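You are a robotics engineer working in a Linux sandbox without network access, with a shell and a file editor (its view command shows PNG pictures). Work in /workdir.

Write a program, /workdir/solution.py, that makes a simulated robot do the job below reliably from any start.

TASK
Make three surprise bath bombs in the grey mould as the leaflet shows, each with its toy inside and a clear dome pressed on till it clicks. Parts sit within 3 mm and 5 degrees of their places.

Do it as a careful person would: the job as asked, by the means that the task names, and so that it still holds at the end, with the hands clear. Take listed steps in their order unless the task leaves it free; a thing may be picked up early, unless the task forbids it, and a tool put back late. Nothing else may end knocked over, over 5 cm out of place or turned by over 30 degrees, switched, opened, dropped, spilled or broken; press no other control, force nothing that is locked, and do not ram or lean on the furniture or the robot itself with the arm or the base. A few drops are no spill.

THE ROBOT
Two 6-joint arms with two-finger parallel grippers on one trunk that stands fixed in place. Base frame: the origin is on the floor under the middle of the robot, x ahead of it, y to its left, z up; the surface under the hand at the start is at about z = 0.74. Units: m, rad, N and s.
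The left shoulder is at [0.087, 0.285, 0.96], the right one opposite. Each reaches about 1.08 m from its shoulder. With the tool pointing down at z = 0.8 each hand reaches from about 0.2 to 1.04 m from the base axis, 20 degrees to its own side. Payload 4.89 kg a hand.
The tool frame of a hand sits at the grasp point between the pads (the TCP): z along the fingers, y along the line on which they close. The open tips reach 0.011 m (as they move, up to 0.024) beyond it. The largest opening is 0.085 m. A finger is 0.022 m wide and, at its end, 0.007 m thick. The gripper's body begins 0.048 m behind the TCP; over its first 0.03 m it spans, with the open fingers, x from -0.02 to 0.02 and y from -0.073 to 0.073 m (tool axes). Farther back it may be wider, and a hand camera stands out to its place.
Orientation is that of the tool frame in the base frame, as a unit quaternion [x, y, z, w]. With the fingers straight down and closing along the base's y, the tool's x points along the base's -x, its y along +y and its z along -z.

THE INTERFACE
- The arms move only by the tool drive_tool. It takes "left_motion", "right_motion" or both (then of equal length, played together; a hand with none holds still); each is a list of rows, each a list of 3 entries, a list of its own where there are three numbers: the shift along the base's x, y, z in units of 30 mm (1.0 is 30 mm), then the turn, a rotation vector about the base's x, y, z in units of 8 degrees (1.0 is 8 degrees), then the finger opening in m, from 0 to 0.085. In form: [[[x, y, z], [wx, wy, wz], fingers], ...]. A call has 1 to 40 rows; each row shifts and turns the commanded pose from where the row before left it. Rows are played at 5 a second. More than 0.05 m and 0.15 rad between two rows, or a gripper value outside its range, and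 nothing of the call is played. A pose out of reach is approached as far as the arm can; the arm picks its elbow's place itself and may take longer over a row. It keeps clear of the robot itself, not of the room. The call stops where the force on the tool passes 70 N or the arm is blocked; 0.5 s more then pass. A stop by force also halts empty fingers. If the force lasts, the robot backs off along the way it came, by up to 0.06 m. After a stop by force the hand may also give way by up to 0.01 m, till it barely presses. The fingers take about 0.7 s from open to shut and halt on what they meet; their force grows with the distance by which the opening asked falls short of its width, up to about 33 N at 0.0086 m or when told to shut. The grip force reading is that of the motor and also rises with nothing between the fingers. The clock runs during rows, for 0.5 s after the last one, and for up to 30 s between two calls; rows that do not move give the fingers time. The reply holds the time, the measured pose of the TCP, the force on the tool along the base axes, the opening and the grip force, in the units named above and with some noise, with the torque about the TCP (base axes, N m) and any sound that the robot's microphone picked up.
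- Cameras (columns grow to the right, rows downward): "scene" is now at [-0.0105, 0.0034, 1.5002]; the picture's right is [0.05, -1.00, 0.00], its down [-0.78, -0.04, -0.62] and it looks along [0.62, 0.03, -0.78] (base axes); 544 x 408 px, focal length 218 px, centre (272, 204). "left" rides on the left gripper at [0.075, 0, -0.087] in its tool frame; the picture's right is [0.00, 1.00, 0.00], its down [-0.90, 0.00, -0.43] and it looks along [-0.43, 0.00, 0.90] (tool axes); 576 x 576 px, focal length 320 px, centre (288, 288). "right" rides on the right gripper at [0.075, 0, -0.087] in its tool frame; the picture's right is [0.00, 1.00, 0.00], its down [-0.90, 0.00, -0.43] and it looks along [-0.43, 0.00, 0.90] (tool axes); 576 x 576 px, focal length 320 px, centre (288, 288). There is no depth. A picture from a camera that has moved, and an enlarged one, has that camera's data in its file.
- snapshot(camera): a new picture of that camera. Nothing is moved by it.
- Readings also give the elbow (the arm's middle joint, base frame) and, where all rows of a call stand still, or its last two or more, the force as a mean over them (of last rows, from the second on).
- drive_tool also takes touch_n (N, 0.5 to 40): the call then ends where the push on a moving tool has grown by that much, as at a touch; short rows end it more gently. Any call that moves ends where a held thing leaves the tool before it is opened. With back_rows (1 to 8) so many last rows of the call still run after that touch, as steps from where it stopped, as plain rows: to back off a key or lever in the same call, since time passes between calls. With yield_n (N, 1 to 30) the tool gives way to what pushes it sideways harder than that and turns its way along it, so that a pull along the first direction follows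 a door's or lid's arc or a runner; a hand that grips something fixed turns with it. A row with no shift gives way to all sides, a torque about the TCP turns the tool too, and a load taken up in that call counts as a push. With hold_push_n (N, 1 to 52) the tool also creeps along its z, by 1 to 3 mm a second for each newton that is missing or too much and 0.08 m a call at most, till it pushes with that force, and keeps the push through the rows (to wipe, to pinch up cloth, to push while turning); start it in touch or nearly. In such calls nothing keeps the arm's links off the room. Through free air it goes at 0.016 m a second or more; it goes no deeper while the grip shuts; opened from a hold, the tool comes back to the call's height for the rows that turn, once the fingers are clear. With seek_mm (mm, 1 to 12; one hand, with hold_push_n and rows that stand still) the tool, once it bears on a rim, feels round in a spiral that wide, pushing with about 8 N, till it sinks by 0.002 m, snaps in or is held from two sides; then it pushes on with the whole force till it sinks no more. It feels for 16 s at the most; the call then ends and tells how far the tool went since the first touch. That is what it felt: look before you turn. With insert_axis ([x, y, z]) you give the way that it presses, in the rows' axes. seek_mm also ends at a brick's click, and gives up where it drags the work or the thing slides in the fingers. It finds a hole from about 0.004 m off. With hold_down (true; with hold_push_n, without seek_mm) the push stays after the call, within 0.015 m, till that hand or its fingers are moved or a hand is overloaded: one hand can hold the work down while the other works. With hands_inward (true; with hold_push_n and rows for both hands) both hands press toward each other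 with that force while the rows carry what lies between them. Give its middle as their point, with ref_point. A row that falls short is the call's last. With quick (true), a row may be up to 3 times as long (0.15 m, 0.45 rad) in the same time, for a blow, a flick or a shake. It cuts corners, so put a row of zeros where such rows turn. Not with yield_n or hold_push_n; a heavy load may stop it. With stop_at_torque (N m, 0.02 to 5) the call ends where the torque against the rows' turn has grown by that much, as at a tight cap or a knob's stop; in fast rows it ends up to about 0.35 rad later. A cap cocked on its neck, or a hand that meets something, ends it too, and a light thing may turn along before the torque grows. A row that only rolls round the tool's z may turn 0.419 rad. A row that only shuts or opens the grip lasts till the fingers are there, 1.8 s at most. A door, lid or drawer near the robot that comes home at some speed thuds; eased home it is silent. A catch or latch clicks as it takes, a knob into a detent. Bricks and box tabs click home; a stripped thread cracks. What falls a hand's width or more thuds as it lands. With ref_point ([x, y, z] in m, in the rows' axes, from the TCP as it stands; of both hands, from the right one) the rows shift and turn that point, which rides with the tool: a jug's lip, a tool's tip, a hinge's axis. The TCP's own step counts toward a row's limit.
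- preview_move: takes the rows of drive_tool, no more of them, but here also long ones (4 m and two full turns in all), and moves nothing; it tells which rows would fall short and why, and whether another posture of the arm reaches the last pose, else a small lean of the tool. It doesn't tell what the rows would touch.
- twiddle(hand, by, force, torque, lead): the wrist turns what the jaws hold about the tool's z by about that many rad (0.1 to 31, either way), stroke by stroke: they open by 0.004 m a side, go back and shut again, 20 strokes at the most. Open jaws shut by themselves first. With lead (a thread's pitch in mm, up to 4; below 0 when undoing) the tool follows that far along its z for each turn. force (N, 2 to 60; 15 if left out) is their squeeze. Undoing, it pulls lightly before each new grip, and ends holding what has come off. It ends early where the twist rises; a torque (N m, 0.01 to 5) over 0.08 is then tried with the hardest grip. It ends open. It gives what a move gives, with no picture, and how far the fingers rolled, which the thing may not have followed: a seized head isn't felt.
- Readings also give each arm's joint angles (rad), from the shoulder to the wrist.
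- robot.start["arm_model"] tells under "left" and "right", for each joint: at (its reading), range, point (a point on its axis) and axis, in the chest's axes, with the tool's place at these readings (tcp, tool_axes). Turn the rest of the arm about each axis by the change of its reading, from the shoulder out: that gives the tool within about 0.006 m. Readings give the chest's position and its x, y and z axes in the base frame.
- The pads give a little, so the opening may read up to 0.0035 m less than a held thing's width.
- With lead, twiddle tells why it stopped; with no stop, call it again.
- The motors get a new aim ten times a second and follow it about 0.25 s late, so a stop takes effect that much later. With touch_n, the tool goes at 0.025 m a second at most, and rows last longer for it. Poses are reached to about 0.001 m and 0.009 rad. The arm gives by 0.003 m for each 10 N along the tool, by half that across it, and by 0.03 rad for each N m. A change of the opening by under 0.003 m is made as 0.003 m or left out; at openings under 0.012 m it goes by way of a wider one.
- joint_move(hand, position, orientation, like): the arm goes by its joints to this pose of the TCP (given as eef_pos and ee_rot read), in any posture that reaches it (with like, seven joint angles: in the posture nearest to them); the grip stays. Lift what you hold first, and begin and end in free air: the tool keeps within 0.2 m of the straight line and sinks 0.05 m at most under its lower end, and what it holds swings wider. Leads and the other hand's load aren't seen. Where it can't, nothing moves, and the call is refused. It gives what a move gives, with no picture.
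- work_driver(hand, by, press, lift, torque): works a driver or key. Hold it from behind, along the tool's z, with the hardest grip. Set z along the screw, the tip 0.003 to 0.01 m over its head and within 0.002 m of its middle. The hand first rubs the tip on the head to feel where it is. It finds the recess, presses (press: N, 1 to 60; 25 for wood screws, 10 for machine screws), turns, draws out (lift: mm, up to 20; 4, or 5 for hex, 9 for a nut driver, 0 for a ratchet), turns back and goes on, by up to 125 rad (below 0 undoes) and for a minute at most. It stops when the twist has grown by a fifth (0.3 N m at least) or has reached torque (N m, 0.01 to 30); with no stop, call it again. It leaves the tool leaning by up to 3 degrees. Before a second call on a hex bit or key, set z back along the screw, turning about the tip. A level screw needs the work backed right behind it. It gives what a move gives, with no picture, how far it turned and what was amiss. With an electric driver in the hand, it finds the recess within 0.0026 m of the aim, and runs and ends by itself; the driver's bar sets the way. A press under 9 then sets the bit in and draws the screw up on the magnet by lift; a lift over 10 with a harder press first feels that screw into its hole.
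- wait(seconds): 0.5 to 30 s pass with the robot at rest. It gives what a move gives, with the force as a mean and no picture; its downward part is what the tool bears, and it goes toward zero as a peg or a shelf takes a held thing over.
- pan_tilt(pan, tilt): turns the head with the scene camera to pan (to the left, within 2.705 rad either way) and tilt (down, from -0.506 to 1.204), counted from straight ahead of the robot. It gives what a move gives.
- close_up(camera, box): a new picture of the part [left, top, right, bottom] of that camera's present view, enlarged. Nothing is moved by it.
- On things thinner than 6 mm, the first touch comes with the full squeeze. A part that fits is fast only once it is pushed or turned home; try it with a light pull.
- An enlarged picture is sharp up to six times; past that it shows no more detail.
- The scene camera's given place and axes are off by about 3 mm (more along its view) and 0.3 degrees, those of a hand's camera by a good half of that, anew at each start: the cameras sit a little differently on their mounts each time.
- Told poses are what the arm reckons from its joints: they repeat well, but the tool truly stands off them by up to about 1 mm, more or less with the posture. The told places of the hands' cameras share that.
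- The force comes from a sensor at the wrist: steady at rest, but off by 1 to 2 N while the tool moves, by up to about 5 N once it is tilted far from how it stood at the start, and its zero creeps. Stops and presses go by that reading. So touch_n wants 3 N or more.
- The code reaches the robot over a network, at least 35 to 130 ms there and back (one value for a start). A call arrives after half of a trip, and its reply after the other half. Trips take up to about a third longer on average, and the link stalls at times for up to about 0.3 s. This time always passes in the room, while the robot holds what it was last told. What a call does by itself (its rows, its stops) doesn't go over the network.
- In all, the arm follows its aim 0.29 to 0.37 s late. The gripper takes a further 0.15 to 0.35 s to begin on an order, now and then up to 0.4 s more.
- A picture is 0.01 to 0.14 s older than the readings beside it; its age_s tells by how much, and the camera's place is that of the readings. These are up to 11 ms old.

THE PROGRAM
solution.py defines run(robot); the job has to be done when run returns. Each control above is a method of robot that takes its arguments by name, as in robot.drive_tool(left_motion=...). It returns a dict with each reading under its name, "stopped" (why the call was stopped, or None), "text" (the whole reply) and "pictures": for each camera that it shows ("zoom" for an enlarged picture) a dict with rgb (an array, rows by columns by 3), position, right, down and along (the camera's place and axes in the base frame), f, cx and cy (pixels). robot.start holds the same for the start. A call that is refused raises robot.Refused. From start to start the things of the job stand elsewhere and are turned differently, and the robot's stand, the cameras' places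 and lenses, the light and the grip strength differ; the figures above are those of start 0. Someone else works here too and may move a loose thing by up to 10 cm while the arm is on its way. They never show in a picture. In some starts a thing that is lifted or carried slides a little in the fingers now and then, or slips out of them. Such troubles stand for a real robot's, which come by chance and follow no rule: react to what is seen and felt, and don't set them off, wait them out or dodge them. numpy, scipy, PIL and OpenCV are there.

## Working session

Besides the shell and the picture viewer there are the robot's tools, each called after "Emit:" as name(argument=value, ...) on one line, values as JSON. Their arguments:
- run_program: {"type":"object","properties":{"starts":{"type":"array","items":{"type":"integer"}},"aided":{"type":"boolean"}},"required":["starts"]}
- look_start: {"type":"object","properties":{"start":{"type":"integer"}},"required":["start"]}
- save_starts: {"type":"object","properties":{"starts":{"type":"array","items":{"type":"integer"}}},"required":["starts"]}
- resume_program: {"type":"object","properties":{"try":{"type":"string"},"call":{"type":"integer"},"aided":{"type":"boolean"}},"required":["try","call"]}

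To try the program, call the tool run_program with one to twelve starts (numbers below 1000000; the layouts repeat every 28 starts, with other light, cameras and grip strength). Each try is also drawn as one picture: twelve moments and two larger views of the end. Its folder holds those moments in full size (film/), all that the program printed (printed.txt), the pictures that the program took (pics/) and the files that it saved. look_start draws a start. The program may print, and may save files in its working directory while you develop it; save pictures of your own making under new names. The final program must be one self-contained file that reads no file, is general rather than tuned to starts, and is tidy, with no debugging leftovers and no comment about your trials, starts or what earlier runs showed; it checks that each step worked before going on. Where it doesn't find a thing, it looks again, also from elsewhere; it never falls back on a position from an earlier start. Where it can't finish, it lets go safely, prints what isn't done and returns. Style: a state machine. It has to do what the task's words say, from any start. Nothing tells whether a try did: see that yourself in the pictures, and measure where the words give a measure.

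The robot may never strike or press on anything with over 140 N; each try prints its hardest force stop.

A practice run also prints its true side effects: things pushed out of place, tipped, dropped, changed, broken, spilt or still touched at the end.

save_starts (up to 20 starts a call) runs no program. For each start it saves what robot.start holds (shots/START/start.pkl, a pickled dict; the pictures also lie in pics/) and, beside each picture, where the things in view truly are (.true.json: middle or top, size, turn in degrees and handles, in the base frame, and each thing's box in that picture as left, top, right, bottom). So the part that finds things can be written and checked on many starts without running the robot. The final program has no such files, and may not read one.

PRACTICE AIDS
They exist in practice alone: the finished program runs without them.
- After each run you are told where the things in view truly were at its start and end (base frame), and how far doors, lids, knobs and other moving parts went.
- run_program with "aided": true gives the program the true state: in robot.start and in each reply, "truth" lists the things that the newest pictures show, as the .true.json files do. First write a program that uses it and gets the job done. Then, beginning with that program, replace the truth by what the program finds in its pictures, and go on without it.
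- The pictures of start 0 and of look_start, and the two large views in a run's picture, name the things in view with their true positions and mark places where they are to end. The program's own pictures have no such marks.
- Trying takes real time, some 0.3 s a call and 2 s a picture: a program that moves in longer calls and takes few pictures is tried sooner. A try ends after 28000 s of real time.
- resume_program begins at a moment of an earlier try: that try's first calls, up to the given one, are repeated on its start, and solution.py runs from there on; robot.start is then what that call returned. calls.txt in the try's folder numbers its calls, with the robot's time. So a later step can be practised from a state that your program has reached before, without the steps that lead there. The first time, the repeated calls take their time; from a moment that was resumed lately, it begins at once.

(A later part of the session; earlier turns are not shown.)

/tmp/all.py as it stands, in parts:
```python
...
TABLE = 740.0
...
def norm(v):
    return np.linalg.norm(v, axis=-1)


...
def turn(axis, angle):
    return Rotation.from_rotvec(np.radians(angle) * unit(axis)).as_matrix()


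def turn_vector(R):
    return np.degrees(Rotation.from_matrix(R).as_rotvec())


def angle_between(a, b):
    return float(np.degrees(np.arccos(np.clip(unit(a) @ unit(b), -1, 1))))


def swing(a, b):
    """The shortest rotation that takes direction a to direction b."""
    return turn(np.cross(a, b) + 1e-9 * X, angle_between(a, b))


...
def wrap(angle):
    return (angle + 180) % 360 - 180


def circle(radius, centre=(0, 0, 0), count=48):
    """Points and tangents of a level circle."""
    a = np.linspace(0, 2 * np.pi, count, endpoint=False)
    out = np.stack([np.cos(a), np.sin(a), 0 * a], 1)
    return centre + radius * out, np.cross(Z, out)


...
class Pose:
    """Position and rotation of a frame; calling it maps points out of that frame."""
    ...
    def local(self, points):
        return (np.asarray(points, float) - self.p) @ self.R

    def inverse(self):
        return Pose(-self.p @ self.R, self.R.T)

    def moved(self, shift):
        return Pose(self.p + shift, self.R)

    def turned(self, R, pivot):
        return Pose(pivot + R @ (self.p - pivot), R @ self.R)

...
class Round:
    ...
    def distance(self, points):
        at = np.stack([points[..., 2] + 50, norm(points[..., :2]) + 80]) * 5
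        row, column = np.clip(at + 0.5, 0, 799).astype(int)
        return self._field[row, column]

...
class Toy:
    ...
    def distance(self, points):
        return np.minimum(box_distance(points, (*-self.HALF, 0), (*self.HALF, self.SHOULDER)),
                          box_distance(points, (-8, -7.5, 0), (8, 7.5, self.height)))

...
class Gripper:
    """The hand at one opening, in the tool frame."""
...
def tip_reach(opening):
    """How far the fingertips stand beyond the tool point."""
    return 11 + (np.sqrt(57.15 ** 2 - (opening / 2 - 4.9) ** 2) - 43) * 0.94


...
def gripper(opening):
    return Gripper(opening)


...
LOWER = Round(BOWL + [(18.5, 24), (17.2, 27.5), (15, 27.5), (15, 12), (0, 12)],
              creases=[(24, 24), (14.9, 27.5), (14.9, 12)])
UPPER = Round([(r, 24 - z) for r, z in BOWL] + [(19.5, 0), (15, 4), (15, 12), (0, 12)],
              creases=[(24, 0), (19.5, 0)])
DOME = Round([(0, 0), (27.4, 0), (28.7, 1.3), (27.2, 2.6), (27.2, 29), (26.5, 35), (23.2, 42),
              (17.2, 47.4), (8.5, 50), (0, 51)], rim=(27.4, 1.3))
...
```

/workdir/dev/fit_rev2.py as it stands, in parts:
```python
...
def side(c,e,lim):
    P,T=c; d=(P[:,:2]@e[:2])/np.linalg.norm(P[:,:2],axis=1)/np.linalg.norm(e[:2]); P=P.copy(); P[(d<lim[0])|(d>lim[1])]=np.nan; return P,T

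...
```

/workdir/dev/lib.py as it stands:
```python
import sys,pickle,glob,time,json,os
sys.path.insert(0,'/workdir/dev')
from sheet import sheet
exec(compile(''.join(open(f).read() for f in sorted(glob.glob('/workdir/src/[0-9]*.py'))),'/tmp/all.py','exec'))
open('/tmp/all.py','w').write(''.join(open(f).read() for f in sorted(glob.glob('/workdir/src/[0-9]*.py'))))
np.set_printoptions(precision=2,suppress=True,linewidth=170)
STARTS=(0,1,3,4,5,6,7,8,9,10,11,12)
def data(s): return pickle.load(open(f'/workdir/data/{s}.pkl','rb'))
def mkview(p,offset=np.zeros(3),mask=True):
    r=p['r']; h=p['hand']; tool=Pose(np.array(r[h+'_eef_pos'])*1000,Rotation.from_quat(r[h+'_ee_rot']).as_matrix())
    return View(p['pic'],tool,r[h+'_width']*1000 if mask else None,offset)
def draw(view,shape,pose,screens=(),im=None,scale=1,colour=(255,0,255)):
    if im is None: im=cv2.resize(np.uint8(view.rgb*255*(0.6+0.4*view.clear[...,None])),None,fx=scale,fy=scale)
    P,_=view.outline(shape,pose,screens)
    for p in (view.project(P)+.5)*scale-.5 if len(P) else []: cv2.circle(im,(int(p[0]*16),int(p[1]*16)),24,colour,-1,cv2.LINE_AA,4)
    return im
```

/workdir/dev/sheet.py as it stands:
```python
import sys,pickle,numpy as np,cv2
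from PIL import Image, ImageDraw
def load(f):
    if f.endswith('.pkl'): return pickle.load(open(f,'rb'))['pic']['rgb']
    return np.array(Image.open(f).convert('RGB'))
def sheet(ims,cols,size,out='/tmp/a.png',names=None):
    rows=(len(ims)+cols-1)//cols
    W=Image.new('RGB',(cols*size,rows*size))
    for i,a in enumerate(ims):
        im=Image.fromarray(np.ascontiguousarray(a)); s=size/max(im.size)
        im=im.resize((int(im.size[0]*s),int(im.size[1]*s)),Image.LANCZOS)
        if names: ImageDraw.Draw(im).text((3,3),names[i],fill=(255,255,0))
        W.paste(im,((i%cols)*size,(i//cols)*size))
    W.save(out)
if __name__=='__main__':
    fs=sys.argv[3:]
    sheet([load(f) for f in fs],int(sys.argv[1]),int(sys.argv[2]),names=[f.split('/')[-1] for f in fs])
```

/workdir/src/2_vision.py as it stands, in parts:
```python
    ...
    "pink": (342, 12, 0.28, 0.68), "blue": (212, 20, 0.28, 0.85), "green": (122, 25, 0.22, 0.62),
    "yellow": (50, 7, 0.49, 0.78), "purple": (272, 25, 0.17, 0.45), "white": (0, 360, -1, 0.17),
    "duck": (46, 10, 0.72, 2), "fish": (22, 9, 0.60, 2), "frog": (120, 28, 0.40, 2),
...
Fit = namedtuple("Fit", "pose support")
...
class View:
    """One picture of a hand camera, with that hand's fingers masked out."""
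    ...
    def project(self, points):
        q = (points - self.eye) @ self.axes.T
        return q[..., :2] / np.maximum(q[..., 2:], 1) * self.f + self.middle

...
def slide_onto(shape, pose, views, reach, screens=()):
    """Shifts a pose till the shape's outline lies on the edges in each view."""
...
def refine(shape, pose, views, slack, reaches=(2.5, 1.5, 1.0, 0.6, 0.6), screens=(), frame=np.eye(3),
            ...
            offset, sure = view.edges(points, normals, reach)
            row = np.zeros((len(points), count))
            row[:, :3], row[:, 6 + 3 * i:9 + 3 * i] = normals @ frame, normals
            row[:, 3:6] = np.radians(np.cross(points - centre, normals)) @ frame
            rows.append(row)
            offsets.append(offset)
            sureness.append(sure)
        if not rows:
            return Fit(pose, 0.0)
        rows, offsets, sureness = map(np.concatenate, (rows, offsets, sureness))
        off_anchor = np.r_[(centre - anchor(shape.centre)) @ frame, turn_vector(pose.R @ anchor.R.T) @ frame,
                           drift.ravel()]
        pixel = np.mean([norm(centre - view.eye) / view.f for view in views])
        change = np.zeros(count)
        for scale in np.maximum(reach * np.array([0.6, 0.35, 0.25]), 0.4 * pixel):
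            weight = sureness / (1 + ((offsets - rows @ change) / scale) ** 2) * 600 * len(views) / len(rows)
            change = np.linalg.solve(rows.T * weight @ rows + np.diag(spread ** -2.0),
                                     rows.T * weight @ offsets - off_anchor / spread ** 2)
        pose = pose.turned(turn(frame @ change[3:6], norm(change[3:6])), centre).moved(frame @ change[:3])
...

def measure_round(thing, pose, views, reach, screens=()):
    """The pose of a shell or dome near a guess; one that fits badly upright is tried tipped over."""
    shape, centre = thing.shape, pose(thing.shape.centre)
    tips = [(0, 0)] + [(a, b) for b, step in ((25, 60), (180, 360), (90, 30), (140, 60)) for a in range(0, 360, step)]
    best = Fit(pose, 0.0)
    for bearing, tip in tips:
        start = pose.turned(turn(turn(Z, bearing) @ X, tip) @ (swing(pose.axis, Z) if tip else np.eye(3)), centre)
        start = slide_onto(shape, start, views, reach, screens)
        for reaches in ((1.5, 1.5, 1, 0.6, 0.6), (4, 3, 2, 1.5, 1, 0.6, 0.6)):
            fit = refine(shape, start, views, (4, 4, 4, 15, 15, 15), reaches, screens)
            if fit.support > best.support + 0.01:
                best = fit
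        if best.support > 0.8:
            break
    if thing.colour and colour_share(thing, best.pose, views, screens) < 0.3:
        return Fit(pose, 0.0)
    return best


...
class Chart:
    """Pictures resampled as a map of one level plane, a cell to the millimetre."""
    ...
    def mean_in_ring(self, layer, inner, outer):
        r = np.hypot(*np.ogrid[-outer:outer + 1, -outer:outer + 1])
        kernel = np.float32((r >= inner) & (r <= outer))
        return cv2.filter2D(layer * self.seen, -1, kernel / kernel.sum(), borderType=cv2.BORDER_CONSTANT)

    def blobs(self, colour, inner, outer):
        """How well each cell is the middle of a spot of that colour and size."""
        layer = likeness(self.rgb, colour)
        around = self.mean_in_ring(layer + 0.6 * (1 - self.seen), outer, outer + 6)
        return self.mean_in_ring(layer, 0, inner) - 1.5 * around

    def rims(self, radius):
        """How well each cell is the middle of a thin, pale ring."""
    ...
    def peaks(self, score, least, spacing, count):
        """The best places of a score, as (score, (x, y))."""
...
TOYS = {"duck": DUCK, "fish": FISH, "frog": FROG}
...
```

```bash
cd /workdir; python3 - <<'E'
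s=open('src/2_vision.py').read()
s=s.replace('"yellow": (50, 7, 0.49, 0.78)','"yellow": (52, 8, 0.38, 0.78)')
s=s.replace('''def measure_round(thing, pose, views, reach, screens=()):
    """The pose of a shell or dome near a guess; one that fits badly upright is tried tipped over."""
    shape, centre = thing.shape, pose(thing.shape.centre)
    tips = [(0, 0)] + [(a, b) for b, step in ((25, 60), (180, 360), (90, 30), (140, 60)) for a in range(0, 360, step)]
    best = Fit(pose, 0.0)
    for bearing, tip in tips:
        start = pose.turned(turn(turn(Z, bearing) @ X, tip) @ (swing(pose.axis, Z) if tip else np.eye(3)), centre)
        start = slide_onto(shape, start, views, reach, screens)
''','''def measure_round(thing, near, views, screens=()):
    """The pose of a shell or dome near a point; one that fits badly upright is tried tipped over."""
    shape, upright = thing.shape, Pose(near - thing.shape.centre)
    best = Fit(upright, 0.0)
    tips = [(tip, bearing) for tip, step in ((0, 360), (25, 60), (180, 360), (90, 30), (140, 60))
            for bearing in range(0, 360, step)]
    for tip, bearing in tips:
        start = slide_onto(shape, upright.turned(turn(turn(Z, bearing) @ X, tip), near), views, 14, screens)
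''')
s=s.replace('''        return Fit(pose, 0.0)
    return best
''','''        return Fit(upright, 0.0)
    return best
''')
open('src/2_vision.py','w').write(s)
E
cat > src/3_hand.py <<'E'


# ---------------------------------------------------------------- hands

class Trouble(Exception):
    """A move or a check did not go as it should."""


def pointing_down(yaw):
    """The tool's rotation with the fingers down; at yaw 0 the camera is on the robot's side."""
    return turn(Z, yaw) @ np.diag([-1.0, 1.0, -1.0])


class Hand:
    """One arm with its gripper and camera."""

    CAMERA = np.array([75.0, 0.0, -87.0])
    OPEN = 85

    def __init__(self, robot, name, side):
        self.robot, self.name, self.side = robot, name, side
        model = robot.start["arm_model"][name]
        self.base = np.array(model["point"][0]) * 1000
        self.elbow_out = abs((np.array(model["tcp"]) * 1000 - self.base) @ model["axis"][1])
        self.camera_offset = np.zeros(3)
        self.asked, self.held = self.OPEN, None
        self.read(robot.start)
        self.lens = View(robot.start["pictures"][name], self.pose, None)

    def read(self, reply):
        self.pose = Pose(np.array(reply[self.name + "_eef_pos"]) * 1000,
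                         Rotation.from_quat(reply[self.name + "_ee_rot"]).as_matrix())
        self.width = reply[self.name + "_width"] * 1000

    def wrist(self, pose):
        """The arm's bearing and the roll of its last joint at a tool pose."""
        out = (pose.p - 260 * pose.axis - self.base)[:2]
        bearing = np.degrees(np.arctan2(out[1], out[0]) + self.side * np.arcsin(min(1, self.elbow_out / norm(out))))
        ahead = np.cross(pose.axis, turn(Z, bearing) @ Y)
        return bearing, np.degrees(np.arctan2(np.cross(ahead, pose.R[:, 0]) @ pose.axis, -ahead @ pose.R[:, 0]))

    def way(self, start, goal, step=35.0):
        """Poses on the straight way to a goal, rolling the way round that the wrist allows."""
        ends = []
        for pose in (start, goal):
            lean, about = swing(-Z, pose.axis), sum(self.wrist(pose))
            yaw = Pose(R=lean.T @ pose.R @ pointing_down(0)).yaw
            ends.append(np.r_[pose.p, turn_vector(lean), about + wrap(yaw - about)])
        change = ends[1] - ends[0]
        count = int(max(norm(change[:3]) / step, (norm(change[3:6]) + abs(change[6])) / 7.5)) + 1
        return [Pose(v[:3], turn(v[3:6], norm(v[3:6])) @ pointing_down(v[6]))
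                for v in np.linspace(*ends, count + 1)[1:]]

    def rows(self, poses):
        return [[list((b.p - a.p) / 30), list(turn_vector(b.R @ a.R.T) / 8), self.asked / 1000]
                for a, b in zip([self.pose] + poses, poses)]

    def can_reach(self, pose):
        try:
            text = self.robot.preview_move(**{self.name + "_motion": self.rows(self.way(self.pose, pose)[-40:])})["text"]
        except self.robot.Refused:
            return False
        return "fall short" not in text

    def drive(self, poses, **options):
        """Plays the poses and returns the last reply; a lost load is a trouble."""
        rows = self.rows(poses + poses[-1:])
        for i in range(0, len(rows), 40):
            reply = self.robot.drive_tool(**{self.name + "_motion": rows[i:i + 40]}, **options)
            self.read(reply)
            if self.held and not self.held.fits(self.width):
                raise Trouble("it slipped out")
            if reply["stopped"]:
                break
        return reply

    def follow(self, poses, **options):
        """Goes through free air."""
        reply = self.drive(poses, **options)
        if reply["stopped"] or norm(self.pose.p - poses[-1].p) > 6:
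            raise Trouble("the hand was held up")

    def go(self, goal, step=35.0, **options):
        self.follow(self.way(self.pose, goal, step), **options)

    def feel(self, goal, force, step):
        """Goes toward a goal till it touches; returns the reply."""
        return self.drive(self.way(self.pose, goal, step), touch_n=force)

    def fingers(self, opening):
        if opening != self.asked:
            self.asked = opening
            self.drive([self.pose] * 3)

    def cloud(self):
        """Points on the hand and on what it holds, in the tool frame."""
        points = gripper(round(self.width)).cloud
        return np.concatenate([points, self.held.pose(self.held.shape.cloud)]) if self.held else points

    def viewpoint(self, point, yaw, slant, height):
        """The tool pose whose camera is so high over a point and sees it at that slant."""
        R = pointing_down(yaw)
        return Pose(point + height * (Z + R[:, 0] * np.tan(np.radians(slant))) - R @ self.CAMERA, R)

    def snapshot(self):
        picture = self.robot.snapshot(camera=self.name)["pictures"][self.name]
        return View(picture, self.pose, self.width, self.camera_offset)

    def close_up(self, *balls):
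        """An enlarged view that holds the given (centre, radius) balls."""
        points = np.concatenate([centre + radius * np.r_[np.eye(3), -np.eye(3)] for centre, radius in balls])
        pixels = self.lens.project(self.lens.tool(self.pose.local(points)))
        half = np.clip(np.ptp(pixels, axis=0).max() / 2, 24, self.lens.size.min() / 2)
        middle = np.clip((pixels.min(0) + pixels.max(0)) / 2, half, self.lens.size - half)
        box = [float(v) for v in np.clip(np.r_[middle - half, middle + half], 0, np.tile(self.lens.size, 2))]
        picture = self.robot.close_up(camera=self.name, box=box)["pictures"]["zoom"]
        return View(picture, self.pose, self.width, self.camera_offset)


class Hold(namedtuple("Hold", "shape pose width")):
    """A shape between the pads: its pose in the tool frame and its width there."""

    def fits(self, opening):
        return -2.6 < opening - self.width < 2.6

    @property
    def squeeze(self):
        """The opening that grips it firmly."""
        return round(self.width) - (4 if self.shape in (LOWER, UPPER) else 8)


# ---------------------------------------------------------------- the table

class Scene:
    """What is known of the table: where things are, and how much room there is between them."""

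    def __init__(self, boards, mould, leaflet_foot):
        self.boards, self.mould, self.back = boards, mould, leaflet_foot
        self.parts, self.seated = [], {}

    def others(self, *left_out):
        return [part for part in self.parts if part.pose and part not in left_out]

    def ground(self, points):
        return np.min([points[..., 2] - TABLE] + [thing.distance(points) for thing in self.boards + [self.mould]], 0)

    def height(self, x, y):
        """The level of the table, board or mould at a place."""
        return TABLE + 20 - self.ground(np.array([x, y, TABLE + 20])) // 0.5 * 0.5

    def behind(self, points):
        """The distance from the leaning leaflet and the tall things that stand beside it."""
        x, z = points[..., 0] - self.back, points[..., 2] - TABLE
        return np.minimum(0.81 * (0.72 * z - x), np.maximum(17 - x, z - 150))

    def crowding(self, points, *left_out):
        """A cost that grows as the points come near anything; from 20 on they would strike it."""
        low = points[points[:, 2] < TABLE + 90]
        cost = np.clip(8 - self.behind(points).min(), 0, None) * 0.8
        if len(low):
            gap = self.ground(low).min()
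            cost += max(0, 2 - gap) + max(0, 0.7 - gap) * 30
            for part in self.others(*left_out):
                near = low[norm(low - part.centre) < 55]
                gap = part.distance(near).min() if len(near) else np.inf
                cost += max(0, 9 - gap) * 0.5 + max(0, 2.5 - gap) * 4
        return cost

    def rest(self, shape, pose, sight):
        """Moves a measured pose along the line of sight till the shape lies on what is under it."""
        points = pose(shape.cloud)
        gap = self.ground(points).min()
        return pose.moved(sight * gap / -sight[2]) if abs(gap) < 3.5 else pose

    def refresh(self, views, left_out=None, barred=()):
        """Finds anew the loose parts that are not where they were, or were not found yet."""
        chart = Chart(views, TABLE + 18)
        loose = [part for part in self.parts if part not in self.seated and part is not left_out]
        scores = {}
        for part in loose:
            if part.colour in scores:
                continue
            if part.shape is DOME:
                scores[None] = Chart(views, TABLE + 7).rims(27.4)
            else:
                scores[part.colour] = chart.blobs(part.colour, *((7, 16) if part.colour in TOYS else (20, 30)))
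        seen = chart.mean_in_ring(chart.seen, 0, 30)
        for part in loose:
            if part.pose:
                around = norm(chart.CELLS - part.centre[:2]) < 14
                if around.any() and seen[around].min() > 0.97 and scores[part.colour][around].max() < self.least(part):
                    part.pose = None
        for part in loose:
            if not part.pose:
                free = (chart.CELLS[..., 0] < self.back + 30) & (chart.CELLS[..., 0] > self.back - 290)
                for other in self.others():
                    reach = other.shape.radius + (0.6 * part.shape.radius if other.shape is not DOME else 20)
                    free &= norm(chart.CELLS - other.centre[:2]) > reach
                if part.colour in ("white", None):
                    free &= self.mould.distance(np.insert(chart.CELLS, 2, TABLE, -1)) > 8
                for place in barred:
                    free &= norm(chart.CELLS - place[:2]) > 20
                for _, (x, y) in chart.peaks(scores[part.colour] * free, self.least(part), 30, 1):
                    part.pose = Pose((x, y, self.height(x, y)))

    @staticmethod
    def least(part):
        """The score from which a part counts as seen."""
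        return 0.68 if part.shape is DOME else 0.55 if part.colour == "white" else 0.4


# ---------------------------------------------------------------- grips

Grip = namedtuple("Grip", "hold opening put_down")
APPROACH = 55.0


def cheapest(options, further_cost, count=1):
    """The best of (cost, option) pairs, working out the dear further cost only where it matters."""
    best = []
    for cost, option in sorted(options, key=lambda pair: pair[0]):
        if len(best) >= count and cost >= best[count - 1][0]:
            break
        best = sorted(best + [(cost + further_cost(option), option)], key=lambda pair: pair[0])
    return best[:count]


def hold_with_tips_at(shape, R, tips, width):
    """The hold in which the tool has rotation R and its fingertips at a point, in the shape's frame."""
    return Hold(shape, Pose(tips - R[:, 2] * tip_reach(width), R).inverse(), width)


def posture_cost(hand, tool):
    lean, roll = angle_between(tool.axis, -Z), abs(hand.wrist(tool)[1])
    return (lean / 25) ** 2 + roll / 120 + max(0, roll - 150) * 2 + max(0, lean - 62) * 5


def room_cost(scene, tool, hold, opening, *left_out):
    """The cost of crowding for a hand that comes in open and then shuts, or the reverse."""
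    wide, shut = gripper(opening).cloud, gripper(round(hold.width)).cloud
    points = [shut, wide] + [wide[wide[:, 2] > -45] - Z * back for back in (15, 30, 45)]
    return scene.crowding(tool(np.concatenate(points)), *left_out)


def round_grips(shape):
    """Grips across a shell or dome from above, with their costs."""
    width, height, leans = {LOWER: (47.7, 13, (0, 15, 30)), UPPER: (48, 2.5, (0, 12)), DOME: (55, 12, (0, 15, 30))}[shape]
    for spin, lean, (margin, cost) in product(range(0, 360, 15), {s * a for a in leans for s in (1, -1)},
                                              ((14, 0), (8, 1.5))):
        tips = Z * (height + 11 * abs(np.sin(np.radians(lean))))
        hold = hold_with_tips_at(shape, pointing_down(spin) @ turn(Y, lean), tips, width)
        yield cost + abs(lean) / 3, Grip(hold, round(width) + margin, None)


def toy_widths():
    """The tool's yaw in a toy's frame and the toy's width, for each way of gripping it."""
    return (0, 16.2), (180, 16.2), (90, 23.0), (270, 23.0)


def toy_grips(shape):
    """Grips from above that leave the toy's foot free to enter a shell."""
    for (spin, width), (margin, cost) in product(toy_widths(), ((14, 0), (8, 1.5))):
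        hold = hold_with_tips_at(shape, pointing_down(spin), Z * 8, width)
        yield cost + (width > 20), Grip(hold, round(width) + margin, None)


def turning_grips(scene, toy):
    """Slanted grips that set a toy down again, upright or at least nearer to it."""
    face = np.array(list(product(np.linspace(-1, 1, 9), np.linspace(0, toy.shape.SHOULDER, 7))))
    for (spin, width), slant in product(toy_widths(), range(-165, 181, 15)):
        R = pointing_down(spin) @ turn(Y, slant)
        if angle_between(toy.pose.R @ R[:, 2], -Z) > 62:
            continue
        along = turn(Z, spin) @ X
        points = np.outer(face[:, 0] * (11.5 if width < 20 else 8.5), along) + np.outer(face[:, 1], Z)
        for up, cost in ((Z, 0), (along, 14), (-along, 14)):
            if angle_between(R[:, 2], -up) > 62 or (cost and toy.pose.tilt < 100):
                continue
            floor, best = (toy.shape.cloud @ up).min(), (0.2, None)
            for aside, deep in product(range(-8, 9, 2), range(-6, 7)):
                tips = Z * 6 + R @ (aside, 0, deep)
                corners = tips + np.array(list(product((-11, 11), (-18, -9, 9, 18), (0,)))) @ R.T
                on_pad = (points - tips) @ R
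                share = np.mean((np.abs(on_pad[:, 0]) < 10) & (on_pad[:, 2] < -0.5))
                if share > best[0] and (corners @ up).min() > floor + 2 and scene.ground(toy.pose(corners)).min() > 2:
                    best = (share, tips)
            if best[1] is not None:
                yield 8 + cost + 8 * (1 - best[0]), Grip(hold_with_tips_at(toy.shape, R, best[1], width),
                                                         round(width) + 12, Pose(Z * -floor, swing(up, Z)))


def free_spots(scene, part):
    """Level places with room round them where a part may be set down, with their costs."""
    ring = np.concatenate([circle(r, count=16)[0] for r in (15, 30)])
    for x, y in product(np.arange(-220, -55, 20), np.arange(-180, 181, 20)):
        x, y = scene.back + x, part.centre[1] + y
        spot = np.array([x, y, scene.height(x, y)])
        gaps = scene.ground(spot + ring + Z * 3)
        room = min([60] + [norm(spot[:2] - other.centre[:2]) - other.shape.radius for other in scene.others(part)])
        if np.ptp(gaps) < 1 and spot[2] < TABLE + 9 and abs(y) < 540 and room > part.shape.radius + 16:
            yield norm(spot - part.centre) / 120 + (60 - room) / 15 + (spot[2] < TABLE + 4), spot


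def plan_put_down(scene, hand, part, hold, opening, rest):
    """The best tool poses for setting a held part down, lying as in the pose rest."""
    options = []
    for (cost, spot), yaw in product(sorted(free_spots(scene, part), key=lambda pair: pair[0])[:12], range(0, 360, 30)):
        tool = Pose(spot, turn(Z, yaw)) @ rest @ hold.pose.inverse()
        options.append((cost + posture_cost(hand, tool), tool))
    return cheapest(options, lambda tool: room_cost(scene, tool, hold, opening, part), 3)


def plan_grips(scene, hand, part):
    """The best ways of taking hold of a part, as (cost, grip)."""
    if isinstance(part.shape, Toy):
        grips = list(toy_grips(part.shape)) + list(turning_grips(scene, part))
    else:
        grips = list(round_grips(part.shape))

    def further_cost(grip):
        cost = room_cost(scene, part.pose @ grip.hold.pose.inverse(), grip.hold, grip.opening, part)
        if grip.put_down:
            lying = grip.put_down @ grip.hold.pose.inverse()
            cost += (angle_between(lying.axis, -Z) / 25) ** 2 + max(0, 12 - lying(gripper(grip.opening).cloud[-400:])[:, 2].min()) * 3
        return cost

    return cheapest([(cost + posture_cost(hand, part.pose @ grip.hold.pose.inverse()), grip) for cost, grip in grips],
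                    further_cost, 4)


def plan_seating(scene, hand, part, seat, below):
    """The tool pose and the opening for letting the held part go in its seat."""
    hold, options = hand.held, []
    spins = (0,) if isinstance(part.shape, Toy) else range(0, 360, 15)
    for spin, (margin, cost) in product(spins, ((12, 0), (7, 1.5))):
        tool = seat @ Pose(R=turn(Z, spin)) @ hold.pose.inverse()
        options.append((cost + posture_cost(hand, tool), (spin, round(hold.width) + margin, tool)))
    return cheapest(options, lambda o: room_cost(scene, o[2], hold, o[1], part, *below))[0]
E
python3 - <<'E'
import sys; sys.path.insert(0,'/workdir/dev')
from lib import *
g=Gripper(30); print([len(g.cloud)], g.cloud[-400:].min(0), g.cloud[-400:].max(0))
E
```

```text
[923] [ -55.    -41.17 -230.  ] [102.    38.   -55.44]
```

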